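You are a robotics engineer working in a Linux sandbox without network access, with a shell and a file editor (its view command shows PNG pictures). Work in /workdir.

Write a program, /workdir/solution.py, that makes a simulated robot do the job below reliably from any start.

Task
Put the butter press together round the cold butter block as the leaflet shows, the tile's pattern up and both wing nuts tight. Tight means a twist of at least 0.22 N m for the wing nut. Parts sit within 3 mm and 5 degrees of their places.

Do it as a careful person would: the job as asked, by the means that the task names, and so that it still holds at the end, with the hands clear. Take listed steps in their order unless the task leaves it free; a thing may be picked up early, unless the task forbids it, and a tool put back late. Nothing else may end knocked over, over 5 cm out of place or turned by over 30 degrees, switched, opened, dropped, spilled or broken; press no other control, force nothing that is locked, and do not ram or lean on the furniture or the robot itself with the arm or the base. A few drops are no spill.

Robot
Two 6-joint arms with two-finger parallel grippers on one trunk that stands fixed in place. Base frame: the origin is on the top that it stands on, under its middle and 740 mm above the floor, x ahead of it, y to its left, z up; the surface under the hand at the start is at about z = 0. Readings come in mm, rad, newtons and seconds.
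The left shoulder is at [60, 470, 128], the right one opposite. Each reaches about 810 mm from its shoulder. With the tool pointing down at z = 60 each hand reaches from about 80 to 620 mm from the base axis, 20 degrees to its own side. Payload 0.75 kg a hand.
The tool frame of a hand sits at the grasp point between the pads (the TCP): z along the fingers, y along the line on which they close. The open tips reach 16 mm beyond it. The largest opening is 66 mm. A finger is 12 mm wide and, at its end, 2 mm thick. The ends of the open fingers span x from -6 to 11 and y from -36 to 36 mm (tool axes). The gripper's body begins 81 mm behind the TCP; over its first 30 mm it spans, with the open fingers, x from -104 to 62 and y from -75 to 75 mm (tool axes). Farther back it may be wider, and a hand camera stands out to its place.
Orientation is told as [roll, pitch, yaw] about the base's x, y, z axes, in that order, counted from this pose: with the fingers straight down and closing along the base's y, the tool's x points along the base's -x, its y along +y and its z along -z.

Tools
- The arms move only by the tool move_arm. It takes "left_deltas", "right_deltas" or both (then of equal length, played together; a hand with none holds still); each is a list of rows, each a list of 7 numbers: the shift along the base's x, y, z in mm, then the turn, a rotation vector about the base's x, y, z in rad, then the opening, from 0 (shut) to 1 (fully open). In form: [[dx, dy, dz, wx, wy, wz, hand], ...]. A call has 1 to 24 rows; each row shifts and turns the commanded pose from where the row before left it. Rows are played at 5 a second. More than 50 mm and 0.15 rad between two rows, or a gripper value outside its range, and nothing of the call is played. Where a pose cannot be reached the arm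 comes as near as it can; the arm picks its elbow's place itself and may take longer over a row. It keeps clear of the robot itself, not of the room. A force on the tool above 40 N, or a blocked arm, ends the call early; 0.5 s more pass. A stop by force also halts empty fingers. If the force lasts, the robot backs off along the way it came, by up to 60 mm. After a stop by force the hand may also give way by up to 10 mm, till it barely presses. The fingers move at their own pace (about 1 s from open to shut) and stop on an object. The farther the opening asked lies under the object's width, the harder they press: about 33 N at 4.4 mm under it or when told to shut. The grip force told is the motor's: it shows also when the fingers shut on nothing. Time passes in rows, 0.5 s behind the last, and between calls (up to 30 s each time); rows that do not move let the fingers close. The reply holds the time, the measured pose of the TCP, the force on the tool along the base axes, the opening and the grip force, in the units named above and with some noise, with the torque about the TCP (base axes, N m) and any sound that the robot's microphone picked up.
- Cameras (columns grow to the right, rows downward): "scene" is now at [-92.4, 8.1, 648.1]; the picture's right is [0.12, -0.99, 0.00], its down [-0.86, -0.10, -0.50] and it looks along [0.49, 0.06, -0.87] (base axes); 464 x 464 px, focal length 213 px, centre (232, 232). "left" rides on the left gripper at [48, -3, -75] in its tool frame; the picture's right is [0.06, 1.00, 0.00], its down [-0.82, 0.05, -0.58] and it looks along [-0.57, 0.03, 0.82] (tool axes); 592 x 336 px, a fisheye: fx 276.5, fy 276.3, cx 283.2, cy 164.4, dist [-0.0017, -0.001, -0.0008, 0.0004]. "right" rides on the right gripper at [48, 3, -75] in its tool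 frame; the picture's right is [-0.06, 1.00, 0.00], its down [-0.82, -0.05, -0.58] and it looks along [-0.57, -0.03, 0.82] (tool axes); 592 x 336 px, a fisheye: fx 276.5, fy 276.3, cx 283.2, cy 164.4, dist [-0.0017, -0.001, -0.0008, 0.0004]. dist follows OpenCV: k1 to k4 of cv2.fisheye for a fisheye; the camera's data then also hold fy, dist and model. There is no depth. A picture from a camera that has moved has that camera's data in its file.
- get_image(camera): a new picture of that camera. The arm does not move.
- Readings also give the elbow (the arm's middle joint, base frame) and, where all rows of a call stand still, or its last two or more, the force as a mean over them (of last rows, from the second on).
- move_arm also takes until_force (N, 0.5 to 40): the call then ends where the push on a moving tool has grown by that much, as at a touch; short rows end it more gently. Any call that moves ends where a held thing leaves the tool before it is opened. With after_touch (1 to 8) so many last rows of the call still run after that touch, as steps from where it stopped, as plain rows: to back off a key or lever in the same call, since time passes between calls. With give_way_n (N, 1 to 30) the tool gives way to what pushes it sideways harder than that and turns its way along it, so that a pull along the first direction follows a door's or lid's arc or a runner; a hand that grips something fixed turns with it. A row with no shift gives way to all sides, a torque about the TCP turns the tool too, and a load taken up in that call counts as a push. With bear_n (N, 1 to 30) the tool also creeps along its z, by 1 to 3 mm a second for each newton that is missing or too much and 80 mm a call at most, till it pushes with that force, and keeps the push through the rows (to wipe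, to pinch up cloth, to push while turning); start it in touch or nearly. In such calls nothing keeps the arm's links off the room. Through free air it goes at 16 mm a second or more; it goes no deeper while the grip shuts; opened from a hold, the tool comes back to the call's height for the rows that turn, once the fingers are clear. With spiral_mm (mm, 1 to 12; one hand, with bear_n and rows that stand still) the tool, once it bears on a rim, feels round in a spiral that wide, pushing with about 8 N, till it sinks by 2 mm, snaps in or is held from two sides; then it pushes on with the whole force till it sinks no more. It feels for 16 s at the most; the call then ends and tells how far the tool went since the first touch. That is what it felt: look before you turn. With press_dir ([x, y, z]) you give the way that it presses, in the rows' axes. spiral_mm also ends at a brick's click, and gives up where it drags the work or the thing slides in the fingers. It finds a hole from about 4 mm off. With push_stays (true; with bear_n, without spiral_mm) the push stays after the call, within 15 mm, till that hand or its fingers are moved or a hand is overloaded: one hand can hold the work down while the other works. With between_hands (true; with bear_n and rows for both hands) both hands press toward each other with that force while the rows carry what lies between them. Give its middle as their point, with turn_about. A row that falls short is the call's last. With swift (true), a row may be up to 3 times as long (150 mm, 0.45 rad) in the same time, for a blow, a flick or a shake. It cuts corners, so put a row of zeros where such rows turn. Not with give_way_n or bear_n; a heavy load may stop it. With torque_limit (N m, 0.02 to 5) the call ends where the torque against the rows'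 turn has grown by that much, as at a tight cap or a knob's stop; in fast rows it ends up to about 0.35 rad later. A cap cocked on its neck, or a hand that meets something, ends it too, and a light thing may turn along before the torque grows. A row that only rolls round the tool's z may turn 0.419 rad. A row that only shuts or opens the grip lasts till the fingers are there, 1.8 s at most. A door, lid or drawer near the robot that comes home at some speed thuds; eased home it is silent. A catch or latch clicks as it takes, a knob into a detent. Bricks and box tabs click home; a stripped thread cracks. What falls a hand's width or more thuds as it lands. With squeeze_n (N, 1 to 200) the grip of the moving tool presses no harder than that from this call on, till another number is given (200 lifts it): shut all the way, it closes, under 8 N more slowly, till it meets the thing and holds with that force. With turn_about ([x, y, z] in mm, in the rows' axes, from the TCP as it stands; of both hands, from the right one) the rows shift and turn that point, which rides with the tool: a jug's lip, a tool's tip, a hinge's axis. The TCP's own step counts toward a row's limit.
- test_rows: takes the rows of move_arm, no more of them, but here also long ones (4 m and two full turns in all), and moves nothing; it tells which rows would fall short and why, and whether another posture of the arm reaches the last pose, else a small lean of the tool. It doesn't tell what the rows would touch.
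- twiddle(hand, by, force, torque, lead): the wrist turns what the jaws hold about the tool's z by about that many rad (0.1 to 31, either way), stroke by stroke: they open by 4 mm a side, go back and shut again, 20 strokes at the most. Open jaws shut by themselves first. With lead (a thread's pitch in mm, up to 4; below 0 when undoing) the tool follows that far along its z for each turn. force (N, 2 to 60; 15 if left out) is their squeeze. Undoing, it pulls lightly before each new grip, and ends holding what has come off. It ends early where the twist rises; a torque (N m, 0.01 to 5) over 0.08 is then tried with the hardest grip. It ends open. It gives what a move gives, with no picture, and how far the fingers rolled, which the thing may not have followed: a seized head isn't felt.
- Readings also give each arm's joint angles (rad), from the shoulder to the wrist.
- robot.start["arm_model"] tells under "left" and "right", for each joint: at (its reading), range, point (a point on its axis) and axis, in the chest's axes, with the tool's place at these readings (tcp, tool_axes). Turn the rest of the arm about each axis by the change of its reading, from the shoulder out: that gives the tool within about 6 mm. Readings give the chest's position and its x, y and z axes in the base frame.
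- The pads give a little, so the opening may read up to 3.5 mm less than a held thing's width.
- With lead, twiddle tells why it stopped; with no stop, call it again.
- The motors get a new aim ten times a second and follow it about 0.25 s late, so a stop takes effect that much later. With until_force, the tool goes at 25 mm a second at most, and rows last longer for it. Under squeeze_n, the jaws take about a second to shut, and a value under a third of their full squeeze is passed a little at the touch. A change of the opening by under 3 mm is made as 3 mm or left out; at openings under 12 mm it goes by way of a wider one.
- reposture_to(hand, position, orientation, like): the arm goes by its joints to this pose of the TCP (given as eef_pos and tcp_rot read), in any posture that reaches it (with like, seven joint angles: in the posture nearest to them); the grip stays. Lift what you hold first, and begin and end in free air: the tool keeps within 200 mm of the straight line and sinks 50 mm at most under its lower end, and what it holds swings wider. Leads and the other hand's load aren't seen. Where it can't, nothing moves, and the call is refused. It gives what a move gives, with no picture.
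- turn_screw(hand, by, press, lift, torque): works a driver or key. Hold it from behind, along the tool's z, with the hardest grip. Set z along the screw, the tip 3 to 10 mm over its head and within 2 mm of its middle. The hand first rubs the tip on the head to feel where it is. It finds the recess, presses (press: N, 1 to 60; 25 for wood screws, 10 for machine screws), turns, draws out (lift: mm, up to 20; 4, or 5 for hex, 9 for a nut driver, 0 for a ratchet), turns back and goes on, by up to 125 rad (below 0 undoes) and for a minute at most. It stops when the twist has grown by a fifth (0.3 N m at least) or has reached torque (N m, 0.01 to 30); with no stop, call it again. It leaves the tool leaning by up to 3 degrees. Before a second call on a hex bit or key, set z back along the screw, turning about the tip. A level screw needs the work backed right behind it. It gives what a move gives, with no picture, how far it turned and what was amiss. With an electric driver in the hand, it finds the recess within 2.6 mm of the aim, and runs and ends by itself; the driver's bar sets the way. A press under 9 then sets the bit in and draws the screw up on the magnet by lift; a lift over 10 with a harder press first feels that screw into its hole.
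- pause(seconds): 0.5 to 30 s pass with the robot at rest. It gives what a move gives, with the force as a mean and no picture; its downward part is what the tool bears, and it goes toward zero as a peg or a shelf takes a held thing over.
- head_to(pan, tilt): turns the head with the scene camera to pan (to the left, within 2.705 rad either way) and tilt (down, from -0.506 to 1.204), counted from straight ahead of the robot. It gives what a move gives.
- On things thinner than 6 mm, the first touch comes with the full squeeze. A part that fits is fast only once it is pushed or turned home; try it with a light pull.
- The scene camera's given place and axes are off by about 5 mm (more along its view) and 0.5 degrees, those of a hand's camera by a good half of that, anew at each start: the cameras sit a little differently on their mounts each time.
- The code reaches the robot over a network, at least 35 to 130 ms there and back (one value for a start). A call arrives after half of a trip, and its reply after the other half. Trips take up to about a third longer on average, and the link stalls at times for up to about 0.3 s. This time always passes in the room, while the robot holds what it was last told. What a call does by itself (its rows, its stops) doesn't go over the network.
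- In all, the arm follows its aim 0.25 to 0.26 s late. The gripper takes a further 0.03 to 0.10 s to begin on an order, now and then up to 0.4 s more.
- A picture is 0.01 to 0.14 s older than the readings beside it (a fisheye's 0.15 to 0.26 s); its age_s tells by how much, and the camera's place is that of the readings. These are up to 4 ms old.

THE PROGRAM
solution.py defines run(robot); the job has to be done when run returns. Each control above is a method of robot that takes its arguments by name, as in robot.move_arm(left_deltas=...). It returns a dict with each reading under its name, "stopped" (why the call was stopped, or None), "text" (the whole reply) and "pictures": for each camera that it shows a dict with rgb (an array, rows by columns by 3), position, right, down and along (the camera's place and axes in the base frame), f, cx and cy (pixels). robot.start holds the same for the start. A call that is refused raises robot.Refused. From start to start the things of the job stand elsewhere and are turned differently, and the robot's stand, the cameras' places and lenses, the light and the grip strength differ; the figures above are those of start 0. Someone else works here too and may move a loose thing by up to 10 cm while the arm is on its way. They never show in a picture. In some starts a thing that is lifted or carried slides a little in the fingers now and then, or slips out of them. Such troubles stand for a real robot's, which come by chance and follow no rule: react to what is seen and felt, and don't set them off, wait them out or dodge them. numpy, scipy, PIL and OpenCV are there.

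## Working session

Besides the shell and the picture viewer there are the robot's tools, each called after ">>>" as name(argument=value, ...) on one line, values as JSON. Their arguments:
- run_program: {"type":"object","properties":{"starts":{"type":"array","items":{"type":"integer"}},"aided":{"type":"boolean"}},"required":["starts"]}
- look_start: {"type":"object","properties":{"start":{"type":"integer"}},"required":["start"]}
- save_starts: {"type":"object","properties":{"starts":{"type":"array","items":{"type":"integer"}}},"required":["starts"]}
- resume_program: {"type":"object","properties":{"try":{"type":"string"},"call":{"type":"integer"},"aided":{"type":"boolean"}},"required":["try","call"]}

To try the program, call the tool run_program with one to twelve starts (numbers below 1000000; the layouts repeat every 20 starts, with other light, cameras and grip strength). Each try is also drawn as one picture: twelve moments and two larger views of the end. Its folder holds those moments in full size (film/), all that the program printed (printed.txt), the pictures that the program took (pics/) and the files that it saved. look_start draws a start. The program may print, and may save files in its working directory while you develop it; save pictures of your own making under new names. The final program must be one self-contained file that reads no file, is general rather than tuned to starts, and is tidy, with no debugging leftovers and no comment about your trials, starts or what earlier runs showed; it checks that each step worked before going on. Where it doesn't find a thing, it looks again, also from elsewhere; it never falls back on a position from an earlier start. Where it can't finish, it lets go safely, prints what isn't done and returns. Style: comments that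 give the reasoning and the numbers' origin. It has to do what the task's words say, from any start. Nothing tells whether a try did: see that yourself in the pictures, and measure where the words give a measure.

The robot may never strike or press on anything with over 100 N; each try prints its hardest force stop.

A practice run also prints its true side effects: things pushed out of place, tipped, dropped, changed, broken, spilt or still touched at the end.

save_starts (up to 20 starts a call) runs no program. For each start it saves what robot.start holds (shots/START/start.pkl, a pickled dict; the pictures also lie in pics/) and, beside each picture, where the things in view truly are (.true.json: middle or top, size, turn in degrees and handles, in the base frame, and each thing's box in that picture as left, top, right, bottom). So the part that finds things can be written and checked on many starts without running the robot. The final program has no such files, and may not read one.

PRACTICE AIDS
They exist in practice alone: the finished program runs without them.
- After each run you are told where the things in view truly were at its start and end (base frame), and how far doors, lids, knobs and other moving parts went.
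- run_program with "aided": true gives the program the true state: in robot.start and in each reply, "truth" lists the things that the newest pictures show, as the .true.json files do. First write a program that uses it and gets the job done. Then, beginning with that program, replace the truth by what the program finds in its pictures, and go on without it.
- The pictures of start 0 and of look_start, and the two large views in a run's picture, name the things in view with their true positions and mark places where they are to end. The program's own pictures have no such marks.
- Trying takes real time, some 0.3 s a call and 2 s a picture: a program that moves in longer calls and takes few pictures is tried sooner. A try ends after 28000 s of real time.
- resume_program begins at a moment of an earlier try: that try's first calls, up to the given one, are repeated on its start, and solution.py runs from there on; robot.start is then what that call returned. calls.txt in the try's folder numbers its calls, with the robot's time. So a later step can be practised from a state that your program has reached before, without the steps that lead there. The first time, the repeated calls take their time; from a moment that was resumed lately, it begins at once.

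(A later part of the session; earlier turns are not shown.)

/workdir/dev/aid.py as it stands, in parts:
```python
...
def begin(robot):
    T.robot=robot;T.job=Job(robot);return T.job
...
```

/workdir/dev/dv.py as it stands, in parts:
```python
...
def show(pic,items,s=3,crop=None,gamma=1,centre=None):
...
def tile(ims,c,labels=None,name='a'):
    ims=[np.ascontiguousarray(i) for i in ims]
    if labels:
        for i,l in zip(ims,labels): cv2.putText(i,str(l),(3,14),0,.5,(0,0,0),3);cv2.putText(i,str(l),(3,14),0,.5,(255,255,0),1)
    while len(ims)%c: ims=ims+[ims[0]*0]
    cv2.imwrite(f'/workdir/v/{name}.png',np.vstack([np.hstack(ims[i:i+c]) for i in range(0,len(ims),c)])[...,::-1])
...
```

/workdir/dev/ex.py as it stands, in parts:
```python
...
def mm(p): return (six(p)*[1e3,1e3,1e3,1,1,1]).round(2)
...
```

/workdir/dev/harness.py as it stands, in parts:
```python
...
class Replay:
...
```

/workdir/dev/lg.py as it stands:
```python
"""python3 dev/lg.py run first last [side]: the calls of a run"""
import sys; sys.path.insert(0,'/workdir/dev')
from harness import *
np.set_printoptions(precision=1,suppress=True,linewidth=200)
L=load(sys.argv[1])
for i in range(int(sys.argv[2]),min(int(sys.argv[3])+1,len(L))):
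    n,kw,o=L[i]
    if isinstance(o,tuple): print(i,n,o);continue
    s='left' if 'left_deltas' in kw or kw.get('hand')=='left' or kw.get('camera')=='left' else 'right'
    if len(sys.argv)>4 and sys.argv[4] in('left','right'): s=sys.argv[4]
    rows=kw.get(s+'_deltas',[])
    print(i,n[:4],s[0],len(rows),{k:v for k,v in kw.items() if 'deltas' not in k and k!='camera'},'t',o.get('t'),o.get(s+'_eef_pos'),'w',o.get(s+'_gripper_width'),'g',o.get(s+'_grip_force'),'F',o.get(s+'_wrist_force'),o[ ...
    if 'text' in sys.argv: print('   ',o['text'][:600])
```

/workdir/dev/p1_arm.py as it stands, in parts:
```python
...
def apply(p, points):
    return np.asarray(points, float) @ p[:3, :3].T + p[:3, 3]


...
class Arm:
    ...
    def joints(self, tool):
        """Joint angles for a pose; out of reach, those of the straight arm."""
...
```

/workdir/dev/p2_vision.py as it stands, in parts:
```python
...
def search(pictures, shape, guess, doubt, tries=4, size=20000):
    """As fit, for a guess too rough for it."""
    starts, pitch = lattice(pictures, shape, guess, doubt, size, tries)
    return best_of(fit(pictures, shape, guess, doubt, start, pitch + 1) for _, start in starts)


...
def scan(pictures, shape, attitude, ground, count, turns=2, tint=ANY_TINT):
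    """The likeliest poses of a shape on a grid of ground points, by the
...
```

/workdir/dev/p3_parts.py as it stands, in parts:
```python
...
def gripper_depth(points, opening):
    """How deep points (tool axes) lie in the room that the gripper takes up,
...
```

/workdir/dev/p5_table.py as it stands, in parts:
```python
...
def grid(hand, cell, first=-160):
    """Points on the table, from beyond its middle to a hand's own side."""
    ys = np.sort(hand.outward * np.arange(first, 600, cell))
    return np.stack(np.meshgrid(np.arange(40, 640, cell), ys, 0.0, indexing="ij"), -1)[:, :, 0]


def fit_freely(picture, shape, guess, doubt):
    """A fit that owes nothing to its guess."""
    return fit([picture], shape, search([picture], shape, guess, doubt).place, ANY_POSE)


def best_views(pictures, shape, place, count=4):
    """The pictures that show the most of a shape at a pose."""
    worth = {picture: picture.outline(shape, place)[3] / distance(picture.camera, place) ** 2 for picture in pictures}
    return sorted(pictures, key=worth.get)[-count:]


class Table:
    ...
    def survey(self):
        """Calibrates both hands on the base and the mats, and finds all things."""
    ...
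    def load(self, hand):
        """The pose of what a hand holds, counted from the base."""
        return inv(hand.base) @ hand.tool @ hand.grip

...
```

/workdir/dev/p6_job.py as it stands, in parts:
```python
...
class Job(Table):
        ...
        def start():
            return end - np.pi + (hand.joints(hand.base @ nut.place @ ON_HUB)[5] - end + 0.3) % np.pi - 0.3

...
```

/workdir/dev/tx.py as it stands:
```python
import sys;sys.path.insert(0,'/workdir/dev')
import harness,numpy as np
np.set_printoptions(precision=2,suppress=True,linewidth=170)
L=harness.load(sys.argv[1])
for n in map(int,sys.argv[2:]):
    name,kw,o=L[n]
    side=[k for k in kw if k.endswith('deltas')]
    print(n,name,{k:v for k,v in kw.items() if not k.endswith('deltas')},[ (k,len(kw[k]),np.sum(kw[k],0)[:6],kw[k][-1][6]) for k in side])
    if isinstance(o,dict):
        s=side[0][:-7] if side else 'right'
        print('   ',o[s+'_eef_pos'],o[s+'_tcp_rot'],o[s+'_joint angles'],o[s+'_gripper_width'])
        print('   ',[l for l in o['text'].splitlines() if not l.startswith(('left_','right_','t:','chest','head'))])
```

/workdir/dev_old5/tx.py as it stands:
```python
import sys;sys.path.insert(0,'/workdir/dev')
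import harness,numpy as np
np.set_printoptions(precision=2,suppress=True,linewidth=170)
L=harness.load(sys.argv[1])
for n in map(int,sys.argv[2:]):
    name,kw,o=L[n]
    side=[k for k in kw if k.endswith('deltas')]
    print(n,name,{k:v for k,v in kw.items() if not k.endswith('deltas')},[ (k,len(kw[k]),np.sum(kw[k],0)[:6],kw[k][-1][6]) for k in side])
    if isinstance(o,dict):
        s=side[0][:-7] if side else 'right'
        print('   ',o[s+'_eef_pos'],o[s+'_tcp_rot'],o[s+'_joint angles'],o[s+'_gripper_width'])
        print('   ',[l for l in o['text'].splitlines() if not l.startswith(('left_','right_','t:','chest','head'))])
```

```bash
cd /workdir; ls runs | tail -14; cat runs/039_start62/out.txt | cut -c1-200; echo ------; head -60 runs/039_start65/out.txt | cut -c1-220; cat dev/t45.py dev/t46.py dev/dv.py
```

```text
038_start52
039_start100
039_start61
039_start62
039_start63
039_start64
039_start65
039_start66
039_start67
039_start68
039_start69
039_start70
039_start71
tmp
base right 6
base right 6
base right 7
Traceback (most recent call last):
  File "/workdir/dev/harness.py", line 45, in go
    try: fn(r)
         ~~^^^
  File "solution.py", line 24, in main
    job=begin(robot);job.survey();DEV.save('survey',job)
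                     ~~~~~~~~~~^^
  File "/workdir/dev/p5_table.py", line 162, in survey
    raise Mishap(f"the {hand.side} hand does not find the base and its mat")
p1_arm.Mishap: the right hand does not find the base and its mat
------
base right 5
base left 8
leaflet 0.79 [ -1.1  -0.4  14.5 535.2  79.8   0. ] base [  0.    0.   70.9 348.3 122.7  -0.8] [  33.   14.  -13. -106.   -0.  -19.] [ 16.  -9.   9. -59. -36.  19.]
 found plunger bar 0.77 [ 347. -311.   22.] 0.0 T[2,-4,-1|z23 y-85 t0]
 found pattern tile 0.74 [ 217. -352.   15.] 0.11 T[2,-4,-1|z16 y159 t7]
 found butter 0.7 [ 176. -165.   16.] 0.04 T[4,-4,-1|z17 y-103 t0]
 found wing nut 0.69 [ 506. -361.    6.] 1.57 T[2,-4,-3|z9 y150 t90]
 found wing nut 0.67 [ 294. -142.   16.] 1.56 T[4,-4,-1|z17 y69 t90]
 found collar 0.78 [ 476. -287.   12.] 0.08 T[2,-4,-2|z14 y135 t0]
 found collar 0.73 [491. -91.   9.] 0.49 T[3,-5,-2|z11 y-111 t32]
 found long board 0.76 [323. 389.  39.] 0.01 T[5,-4,-1|z40 y-89 t0]
 found long board 0.75 [265. 389.  39.] 0.01 T[5,-3,-1|z40 y-89 t0]
 found end board 0.77 [403. 297.  35.] 0.01 T[5,-4,-1|z36 y-89 t0]
 found end board 0.73 [389. 423.  36.] 0.0 T[6,-4,-0|z36 y-89 t0]
 found peg 0.74 [465. 420.  39.] 0.04 T[6,-4,0|z39 y91 t0]
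 found peg 0.73 [464. 456.  39.] 0.04 T[5,-4,-0|z39 y91 t0]
 found peg 0.71 [466. 348.  39.] 0.02 T[5,-4,0|z39 y91 t0]
 found peg 0.7 [465. 384.  40.] 0.02 T[5,-4,1|z39 y91 t0]
slide 3028.13 -> 5.52 4.12 [   0.    0. -300.  220.   20.    0.]
 plan 8.79 14 left 0.42
 at grip [ 2.1  2.1 -0.  -0.2  0.7 -0.1] [-1.7 -0.6  8.1]
 dragged [46.6 19.7 -9.  -0.4 -4.8  1.2] [-30.24 -19.38  19.84  -0.07] [11.4 -4.6 -2.2] 55.4
  base left 0.58 [-0.1  1.  14.2 19.3 -1.7 -0.3]
 base now [   2.2   -1.  -296.4  237.     9.    -3.2] [([234.0, 11.0, 68.0], 163.0)]
slide 21.08 -> 5.52 4.12 [   0.    0. -300.  220.   20.    0.]
 plan 6.37 4 left 0.44
 at grip [ 0.1 -2.9 -2.3 -0.4  0.7 -0.4] [-0.8  2.1  6.9]
 dragged [11.3 -1.8 15.9  6.9 10.1 -1.3] [-27.21  -7.18   9.12  -0.07] [10.3 -0.9 -5.4] 55.2
  base left 0.58 [-0.2  0.9 18.   2.4 -0.4 -0.3]
 base now [   0.8    0.2 -264.7  232.6   26.9   -3.1] [([230.0, 29.0, 68.0], 165.0)]
slide 25.44 -> 5.52 4.12 [   0.    0. -300.  220.   20.    0.]
 plan 4.79 2 left 0.4
 at grip [ 1.6  1.3  5.2 -0.5 -0.6  0.3] [ 0.2 -0.5  9.6]
 dragged [24.   3.9 35.8 10.2 10.8 -1.1] [-34.53 -17.26   7.52  -0.09] [ 9.  10.4  0.4] 55.2
  base left 0.59 [-0.3  1.   2.1 -0.9 -1.4 -0.3]
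 base now [   1.9   -0.4 -263.6  232.5   27.    -3. ] [([230.0, 29.0, 68.0], 165.0)]
== pattern tile [0. 0.] call 105 t 192.2
 seen 0.7 [ 1.  1. -0.] slope 0.12 T[3,-3,-1|z16 y159 t7]
 grips 1.41 inf 0 False
 near 0.85 [0.33 0.76 0.35]
  ! 116  17.68
 shut 0.0 [ -3.8   2.8  -0.1  -5.1   0.5 -17.3] [ 1.8 -1.2  1. ]
Trouble: the fingers did not close on the pattern tile.
== pattern tile [0. 0.] call 122 t 232.3
 seen 0.7 [-0. -1. -0.] slope 0.12 T[3,-3,-1|z16 y159 t7]
 grips 1.34 inf 0 False
 near 0.84 [0.33 0.65 0.34]
  ! 130  15.58
 shut 0.0 [ -0.5   3.5   1.7  -4.8   1.  -15.1] [2.5 2.3 0.2]
Trouble: the fingers did not close on the pattern tile.
== pattern tile [0. 0.] call 136 t 261.9
 seen 0.75 [-0. -0.  0.] slope 0.12 T[2,-3,-0|z16 y159 t7]
 grips 1.36 inf 0 False
 near 0.85 [0.49 0.65 0.1 ]
  ! 144  15.95
 shut 0.0 [ -8.7   5.2  -0.7  -4.7   0.2 -15.6] [2.5 0.7 0.3]
Trouble: the fingers did not close on the pattern tile.
== pattern tile [0. 0.] call 150 t 290.2
 seen 0.71 [-0. -1. -0.] slope 0.12 T[3,-3,-1|z16 y159 t7]
 grips 1.43 inf 0 False
from aid import *
import cProfile,pstats,time,resource
r=harness.Replay('038_start42',upto=300)
job=begin(r)
DEV.draw=staticmethod(lambda *a:None);DEV.save=staticmethod(lambda *a:None)
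p=cProfile.Profile();p.enable()
try:
    job.survey();print(time.process_time());job.persist(job.slide_base);job.assemble()
except harness.End as e: print('end',e)
p.disable();print(time.process_time(),resource.getrusage(0).ru_maxrss//1024)
pstats.Stats(p).sort_stats('tottime').print_stats(14)
"""in-hand fits: own, observer, joint (fingers masked), on logged pictures"""
from aid import *
import io,contextlib,copy
run=sys.argv[1];want=sys.argv[2].split(',')
L=harness.load(run)
cps=dict(l.split() for l in open(f'/workdir/runs/{run}/cp.txt'))
lines=open(f'/workdir/runs/{run}/out.txt').read().splitlines()
r=harness.Replay(run);DEV.save=staticmethod(lambda *a:None)
old=Job.measure
out=sys.stdout
def measure(self,hand):
    kind=hand.held
    if kind.name not in want: return old(self,hand)
    n=self.robot.n;bases=[h.base for h in self.hands]
    own=self.see_base(hand,[0.002,0.002,0.006,1.5,1.5,0.5]);obs=self.see_base(self.other(hand))
    load=self.load(hand);doubt=np.array([0.006,0.06,0.006,3,0.3,2])
    for p in (own,obs):
        base=p.hand.base;self.hide(p,hand)
        p.camera=inv(base)@p.camera;p.others=[(s,inv(base)@w) for s,w in p.others]
    res=[search([obs],kind.shape,load,doubt)]
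    mask_fingers(obs,inv(hand.base)@hand.tool,hand.width)
    res+=[search(ps,kind.shape,load,doubt) for ps in ([obs],[own],[own,obs])]
    for p in (own,obs): p.drawn=[];DEV.draw(self,p,kind.shape,res[-1].place)
    f=shift(z=kind.foot)
    print(n,kind.name,(load[:3,3]).round(),*[f"| {x.score:.2f} {mm(inv(load@f)@x.place@f)[[1,3,4,5]]}" for x in res],file=out)
    self.robot.n=n
    for h,b in zip(self.hands,bases): h.base=b
    d=DEV.draw;DEV.draw=staticmethod(lambda *a:None);old(self,hand);DEV.draw=staticmethod(d)
Job.measure=measure
import os;os.makedirs('/workdir/runs/tmp',exist_ok=True);os.chdir('/workdir/runs/tmp')
for k in range(int(sys.argv[3]),int(sys.argv[4])):
    if str(k) not in cps: break
    job=harness.restore(run,str(k),r,KINDS);r.n=int(cps[str(k)]);T.robot=r
    kind,seat=[(kind,seat) for kind in KINDS for seat in kind.seats][k]
    try:
        with contextlib.redirect_stdout(io.StringIO()): job.fit_part(kind,seat)
    except (harness.End,Mishap) as e: print('end',e)
import sys; sys.path.insert(0,'/workdir/dev')
from p2_vision import *
import harness, pickle, time, glob, os
np.set_printoptions(precision=2,suppress=True,linewidth=170)
def campose(d):
    u,_,v=np.linalg.svd(np.array([d['right'],d['down'],d['along']]).T);return pose(u@v,d['position'])
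def readpose(o,h): return pose(Rotation.from_euler('xyz',o[h+'_tcp_rot']).as_matrix(),o[h+'_eef_pos'])@pointing_down()
def shots(run):
    """(hand, picture data, last readings, truth, call number)"""
    L=harness.load(run);last=L[0][2];out=[]
    for i,(n,kw,o) in enumerate(L):
        if n=='get_image': out.append((kw['camera'],harness.unpack(o)['pictures'][kw['camera']],last,o.get('truth'),i))
        elif isinstance(o,dict) and 'left_eef_pos' in o: last=o
    return harness.unpack(L[0][2]),out
def show(pic,items,s=3,crop=None,gamma=1,centre=None):
    im=cv2.resize((255*(pic.rgb/255)**gamma).astype(np.uint8),None,fx=s,fy=s,interpolation=cv2.INTER_CUBIC);us=[]
    for k,(sh,M) in enumerate(items):
        u=pic.outline(sh,M)[1];us.append(u)
        for a in u: cv2.circle(im,tuple(((a+.5)*s-.5).round().astype(int)),1,[(0,0,255),(255,0,255),(0,255,255),(255,0,0)][k%4],-1)
    if crop:
        u=us[0] if centre is None else np.array([centre])
        if len(u)==0: u=np.array([[296,168]])
        c=((u.min(0)+u.max(0))/2*s).astype(int);w,h=crop
        im=cv2.copyMakeBorder(im,h,h,w,w,0)[c[1]+h//2:c[1]+h//2+h,c[0]+w//2:c[0]+w//2+w]
    return np.ascontiguousarray(im[::-1,::-1])
def tile(ims,c,labels=None,name='a'):
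    ims=[np.ascontiguousarray(i) for i in ims]
    if labels:
        for i,l in zip(ims,labels): cv2.putText(i,str(l),(3,14),0,.5,(0,0,0),3);cv2.putText(i,str(l),(3,14),0,.5,(255,255,0),1)
    while len(ims)%c: ims=ims+[ims[0]*0]
    cv2.imwrite(f'/workdir/v/{name}.png',np.vstack([np.hstack(ims[i:i+c]) for i in range(0,len(ims),c)])[...,::-1])
SURV=sorted(os.path.basename(p) for p in glob.glob('/workdir/runs/008_*'))
```

```bash
cd /workdir; python3 dev/tx.py 039_start65 114 116 117; python3 dev/lg.py 039_start65 112 118; cat > dev/t48.py <<'E'
from aid import *
import dv
r=harness.Replay('039_start62')
job=begin(r)
DEV.draw=staticmethod(lambda *a:None)
hand=job.right
old=Table.sight_mat
def sm(self,hand,pictures):
    hits=scan(pictures, MAT, np.eye(4), grid(hand, 4, 140), 4)
    for m,p in hits: print('scan',m,mm(p))
    place=hits[0][1]
    f=search(best_views(pictures, MAT, place), MAT, place, [0.005, 0.005, 0.03, 4, 4, 2]);place=f.place;print(f.score,mm(place))
    fits = {picture: fit_freely(picture, MAT, place, [0.005, 0.005, 0.005, 2, 2, 2]) for picture in pictures}
    print([(round(f.score,2),round(f.share,2)) for f in fits.values()])
    dv.tile([dv.show(p,[(MAT,place)],1) for p in pictures],3)
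    print([t for t in r.truths if 'mat' in t['name']])
    raise SystemExit
Table.sight_mat=sm
job.survey()
E
cd dev; python3 t48.py
```

```text
114 move_arm {} [('right_deltas', 7, array([-0.77,  1.46, -6.02,  0.01,  0.01,  0.  ]), 1.0)]
    [204.0, -352.8, 48.0] [0.075, -0.214, -0.51] [0.897, -0.459, 0.0, 2.677, -0.271, 0.833, 1.573] 66.0
    ["right joints allow a turn about the tool's z of: [1.396, -4.538]"]
116 move_arm {'until_force': 18} [('right_deltas', 5, array([  1.28,  -0.73, -19.15,  -0.01,  -0.01,  -0.01]), 1.0)]
    [204.2, -352.4, 46.4] [0.075, -0.215, -0.506] [0.899, -0.454, 0.0, 2.679, -0.272, 0.824, 1.573] 66.0
    ["right hand out of reach, approached as far as the arm can: row 1 (row 1: the arm would meet the robot's body; short by 5.0 mm and 0.0 rad)", "right joints allow a turn about the tool's z of: [1.396, 0.0]"]
117 move_arm {'squeeze_n': 200} [('right_deltas', 8, array([0., 0., 0., 0., 0., 0.]), 0.0)]
    [203.9, -353.3, 45.6] [0.07, -0.218, -0.51] [0.901, -0.45, 0.0, 2.681, -0.278, 0.826, 1.583] 0.0
    ["right joints allow a turn about the tool's z of: [1.396, -4.538]"]
112 move r 14 {} t 214.6 [204.0, -354.0, 65.3] w 66.0 g 0.0 F [1.5, 0.4, 1.5]  
113 move r 7 {} t 216.6 [204.8, -354.4, 53.9] w 66.0 g 0.1 F [0.6, 0.0, 2.0]  
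114 move r 7 {} t 218.6 [204.0, -352.8, 48.0] w 66.0 g 0.1 F [0.4, 0.4, 2.3]  
115 get_ r 0 {} t None None w None g None F None  
116 move r 5 {'until_force': 18} t 219.6 [204.2, -352.4, 46.4] w 66.0 g 0.1 F [0.8, 0.1, 2.5]  
117 move r 8 {'squeeze_n': 200} t 222.5 [203.9, -353.3, 45.6] w 0.0 g 24.9 F [1.8, -1.2, 1.0]  
118 move r 4 {} t 224.1 [203.2, -352.6, 45.2] w 9.9 g 0.0 F [-0.8, 1.8, -0.6]  
base right 6
scan 0.38093036 [   0.     0.  1586.7  416.  -400.     0. ]
scan 0.3780673 [   0.     0.  1586.7  368.  -216.     0. ]
scan 0.34057328 [   0.    0.    0.  432. -384.    0.]
scan 0.29759067 [   0.     0.  1586.7  368.  -400.     0. ]
0.4154924593728649 [  -0.9   -4.5 1576.2  422.4 -403.5   -8.5]
[(0.4, np.float64(0.66)), (0.4, np.float64(0.96)), (0.49, np.float64(0.69)), (0.52, np.float64(0.63)), (0.56, np.float64(0.7)), (0.25, np.float64(0.75)), (0.44, np.float64(0.52)), (0.0, 0.0), (0.32, np.float64(0.45)), (0.42, np.float64(0.4))]
[]
```

View /workdir/v/a.png

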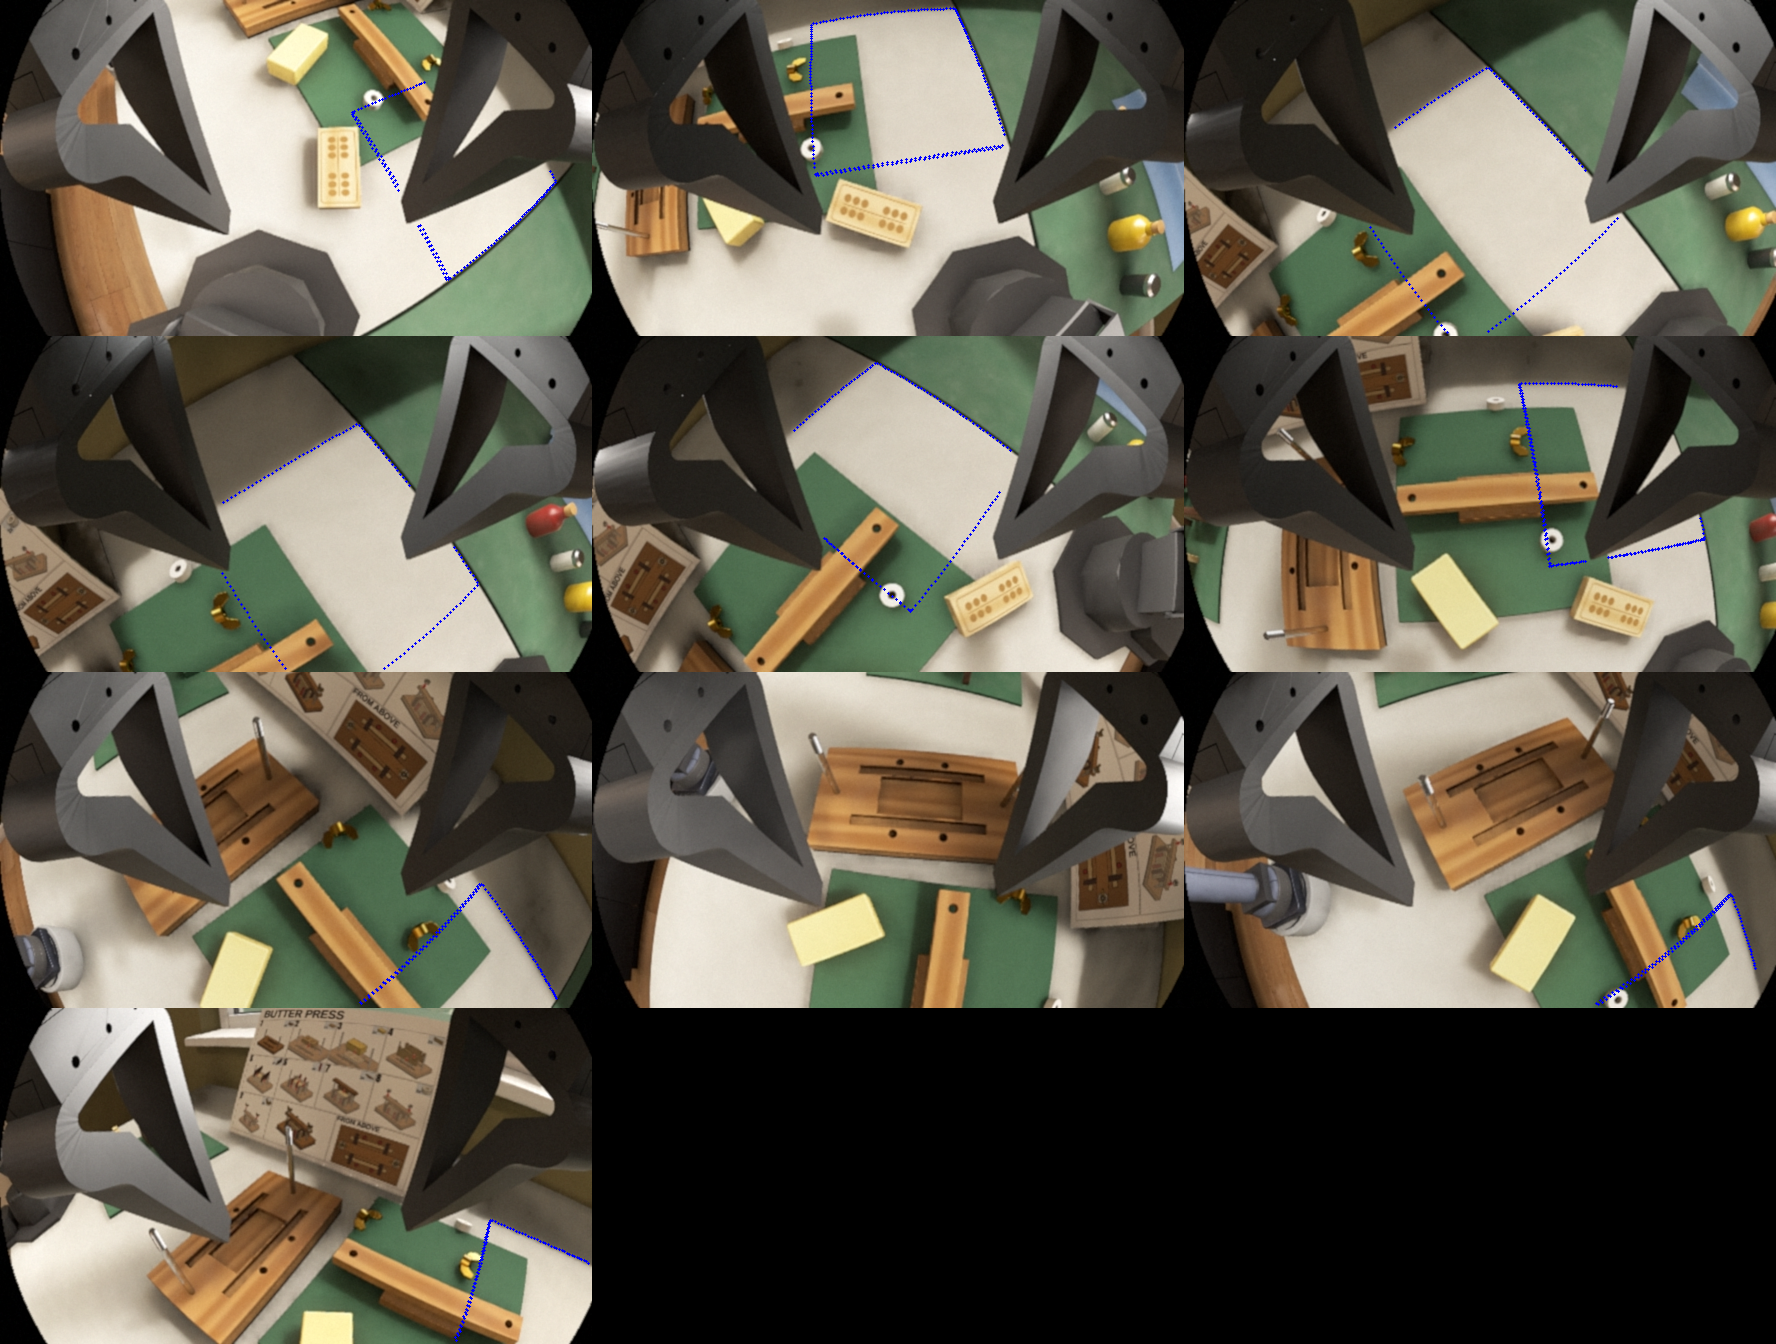

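```bash
cd /workdir; cat > dev/t49.py <<'E'
import sys; sys.path.insert(0,'/workdir/dev')
import pickle,collections,re
T=pickle.load(open('/workdir/runs/039_start100/tests.pkl','rb'))
c=collections.Counter(re.sub(r'[-\d.]+','#',t[2])[:200] for t in T)
for k,v in c.most_common(14): print(v,k)
E
python3 dev/t49.py
```

```text
2131 every row is in reach
108 right hand would fall short: row # (row #: the arm would meet the robot's body; short by # mm and # rad; no clear posture reaches the last pose from here; it does with the tool turned by [#, #, #] rad
106 right hand would fall short: row # (row #: the arm would meet the robot's body; short by # mm and # rad; no clear posture reaches the last pose from here)
50 right hand would fall short: row # (row #: joint # at its end (# is at the shoulder); short by # mm and # rad; another posture of the arm reaches the last pose)
47 right hand would fall short: row # (row #: the arm is stretched; short by # mm and # rad; another posture of the arm reaches the last pose)
23 right hand would fall short: row #, # (row #: joint # at its end (# is at the shoulder); short by # mm and # rad; another posture of the arm reaches the last pose)
10 right hand would fall short: row #, #, # (row #: joint # at its end (# is at the shoulder); short by # mm and # rad; another posture of the arm reaches the last pose)
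4 right hand would fall short: row #, #, #, # (row #: joint # at its end (# is at the shoulder); short by # mm and # rad; another posture of the arm reaches the last pose)
4 right hand would fall short: row #, # (row #: the arm would meet the robot's body; short by # mm and # rad; no clear posture reaches the last pose from here; it does with the tool turned by [#, #, #] 
4 right hand would fall short: row #, # (row #: the arm would meet the robot's body; short by # mm and # rad; no clear posture reaches the last pose from here)
2 right hand would fall short: row #, # (row #: joint # at its end (# is at the shoulder); short by # mm and # rad; no clear posture reaches the last pose from here; it does with the tool turned by [#, 
2 right hand would fall short: row #, # (row #: the arm is stretched; short by # mm and # rad; another posture of the arm reaches the last pose)
1 right hand would fall short: row #, # (row #: the arm would meet the robot's body; short by # mm and # rad; another posture of the arm reaches the last pose)
1 right hand would fall short: row #, #, # (row #: the arm is stretched; short by # mm and # rad; no clear posture reaches the last pose from here; it does with the tool turned by [#, #, #] rad about th
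```

```bash
cd /workdir; cat > dev/t49.py <<'E'
from aid import *
import pickle,re
T_=pickle.load(open('/workdir/runs/039_start100/tests.pkl','rb'))
r=harness.Replay('039_start100');job=begin(r);h=job.right
bad=np.array(["meet the robot" in t[2] for t in T_]);ok=np.array(["every row" in t[2] for t in T_])
tools=np.array([t[0] for t in T_]);Q=np.array([h.joints(t) for t in tools])
near=tools[:,1,3]<-200
print(bad[near].sum(),bad[~near].sum(),near.sum())
# picture: tcp xy coloured, elbow vs wrist
im=np.full((900,1500,3),255,np.uint8)
for t,q,b,o in zip(tools,Q,bad,ok):
    if not(b or o): continue
    c=(0,0,255) if b else (0,160,0)
    cv2.circle(im,(int(300-t[1,3]),int(420-t[0,3])),3 if b else 1,c,-1)
    w=apply(t,(0,0,-200))
    cv2.circle(im,(int(300-w[1]),int(880-w[0])),3 if b else 1,c,-1)
    cv2.circle(im,(int(950+(q[2]-1.8)*450),int(420-q[4]*180)),3 if b else 1,c,-1)
    cv2.circle(im,(int(1000+np.hypot(*(t[:2,3]-h.shoulder[:2]))),int(880-t[2,3])),3 if b else 1,c,-1)
cv2.imwrite('/workdir/v/a.png',im)
print(r.start['arm_model']['right'])
E
cd dev; python3 t49.py
```

```text
177 47 1621
{'at': [1.12591, 0.83549, 0.0, 0.27454, 0.00157, 2.05495, 1.11457], 'range': [[-3.05433, 3.05433], [-1.81514, 1.22173], [0.0, 0.0], [0.03491, 3.10669], [-3.05433, 3.05433], [-1.8326, 2.19911], [-3.05433, 3.05433]], 'point': [[60.0, -470.0, -48.0], [60.0, -470.0, 0.0], [60.0, -470.0, 0.0], [173.0, -233.1, 157.1], [250.1, -71.4, 246.0], [288.6, 9.4, 290.5], [287.4, 7.3, 185.8]], 'axis': [[0.0, 0.0, 1.0], [-0.9026, 0.4304, 0.0], [0.0, 0.0, 0.0], [-0.9026, 0.4304, 0.0], [0.3855, 0.8085, 0.4446], [-0.9029, 0.4298, 0.0015], [-0.0114, -0.0205, -0.9997]], 'slides': [False, False, False, False, False, False, False], 'tcp': [286.4, 5.3, 90.8], 'tool_axes': [[-0.9999, -0.011, 0.0108], [-0.0112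, 0.9997, -0.0203], [-0.0106, -0.0205, -0.9997]]}
```

View /workdir/v/a.png

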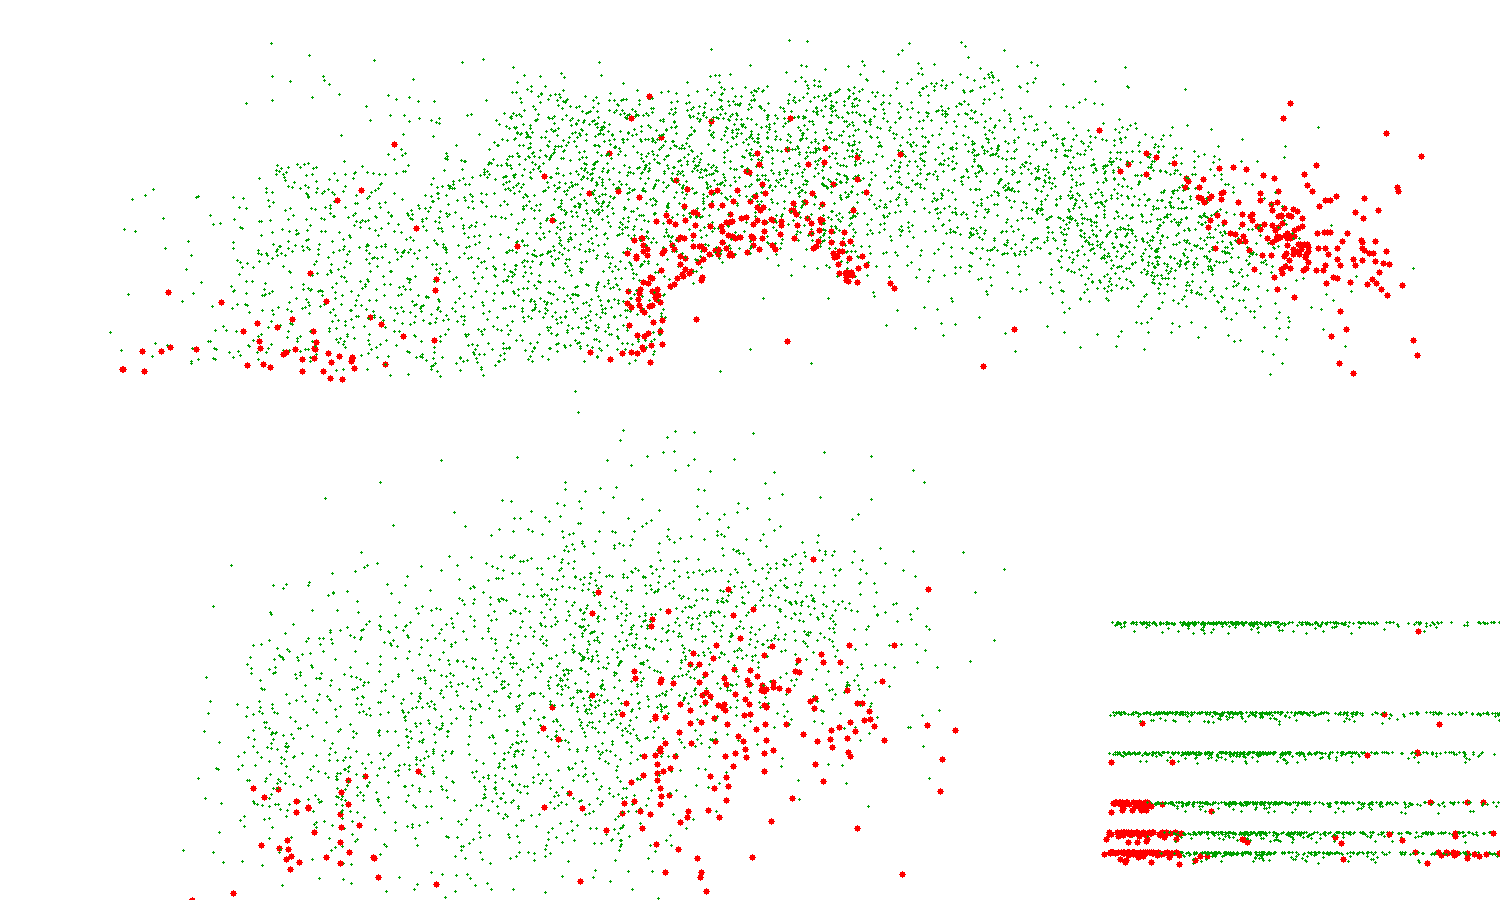

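```bash
cd /workdir; cat >> dev/t49.py <<'E'
use=(bad|ok)&near
def cyl(R,H,c): return np.array([(c[0]+R*np.cos(a),c[1]+R*np.sin(a),z) for a in np.arange(48)*np.pi/24 for z in np.arange(0,H+1,10)])
res=[]
for R,H in product(range(70,180,10),(10,30,50,70,90,120)):
    P=cyl(R,H,h.shoulder)
    d=np.array([gripper_depth(apply(inv(t),P),66).max() for t in tools[use]])
    b=bad[use]
    e=min((int(((d>th)!=b).sum()),th) for th in range(-60,30,2));res.append((e,R,H))
print(sorted(res)[:8])
# points on the tool against a cylinder
from scipy.optimize import differential_evolution
tl=tools[use];b=bad[use]
def dist(x):
    out=[]
    for p,rad in ((x[0:3],x[3]),(x[4:7],x[7])):
        for s in(-1,1):
            w=tl[:,:3,:3]@(p*[1,s,1])+tl[:,:3,3]
            out.append(np.hypot(np.maximum(np.hypot(*(w[:,:2]-h.shoulder[:2]).T)-x[8],0),np.maximum(w[:,2]-x[9],0))-rad)
    return np.min(out,0)
f=lambda x:np.sum(np.log1p(np.exp(np.clip(np.where(b,1,-1)*dist(x)/3,-30,3))))
o=differential_evolution(f,[(-40,40),(0,60),(-60,30),(5,80),(-120,80),(0,80),(-200,-20),(5,90),(30,140),(0,130)],seed=0,maxiter=250,popsize=12)
d=dist(o.x);print(o.x,((d<0)!=b).sum())
for t,q,dd,bb,tt in zip(tl,Q[use],d,b,[t for t,u in zip(T_,use) if u]):
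    if bb and dd>6: print(t[:3,3].round(),q,round(dd),tt[1],tt[2][29:100])
E
cd dev; python3 t49.py | tail -n +3
```

```text
[((36, -12), 110, 50), ((40, -2), 110, 70), ((41, -20), 100, 50), ((41, 2), 120, 70), ((42, 6), 110, 90), ((44, 10), 120, 90), ((49, -30), 100, 30), ((49, -12), 100, 70)]
[   2.91   21.47  -25.83   80.   -112.47    0.   -128.26   62.78   75.36   44.6 ] 23
[ 141. -352.  157.] [ 2.42 -0.67  2.56 -0.81  1.76 -0.93] 39 9 row 9 (row 9: the arm would meet the robot's body; short by 6.0 mm and 
[ 171. -460.  118.] [ 1.43 -0.37  2.54 -0.58  1.68 -0.79] 15 6 row 6 (row 6: the arm would meet the robot's body; short by 49.0 mm and
[ 137. -348.   74.] [ 0.65  0.29  2.13  0.26  1.61 -2.89] 6 6 row 6 (row 6: the arm would meet the robot's body; short by 14.0 mm and
```

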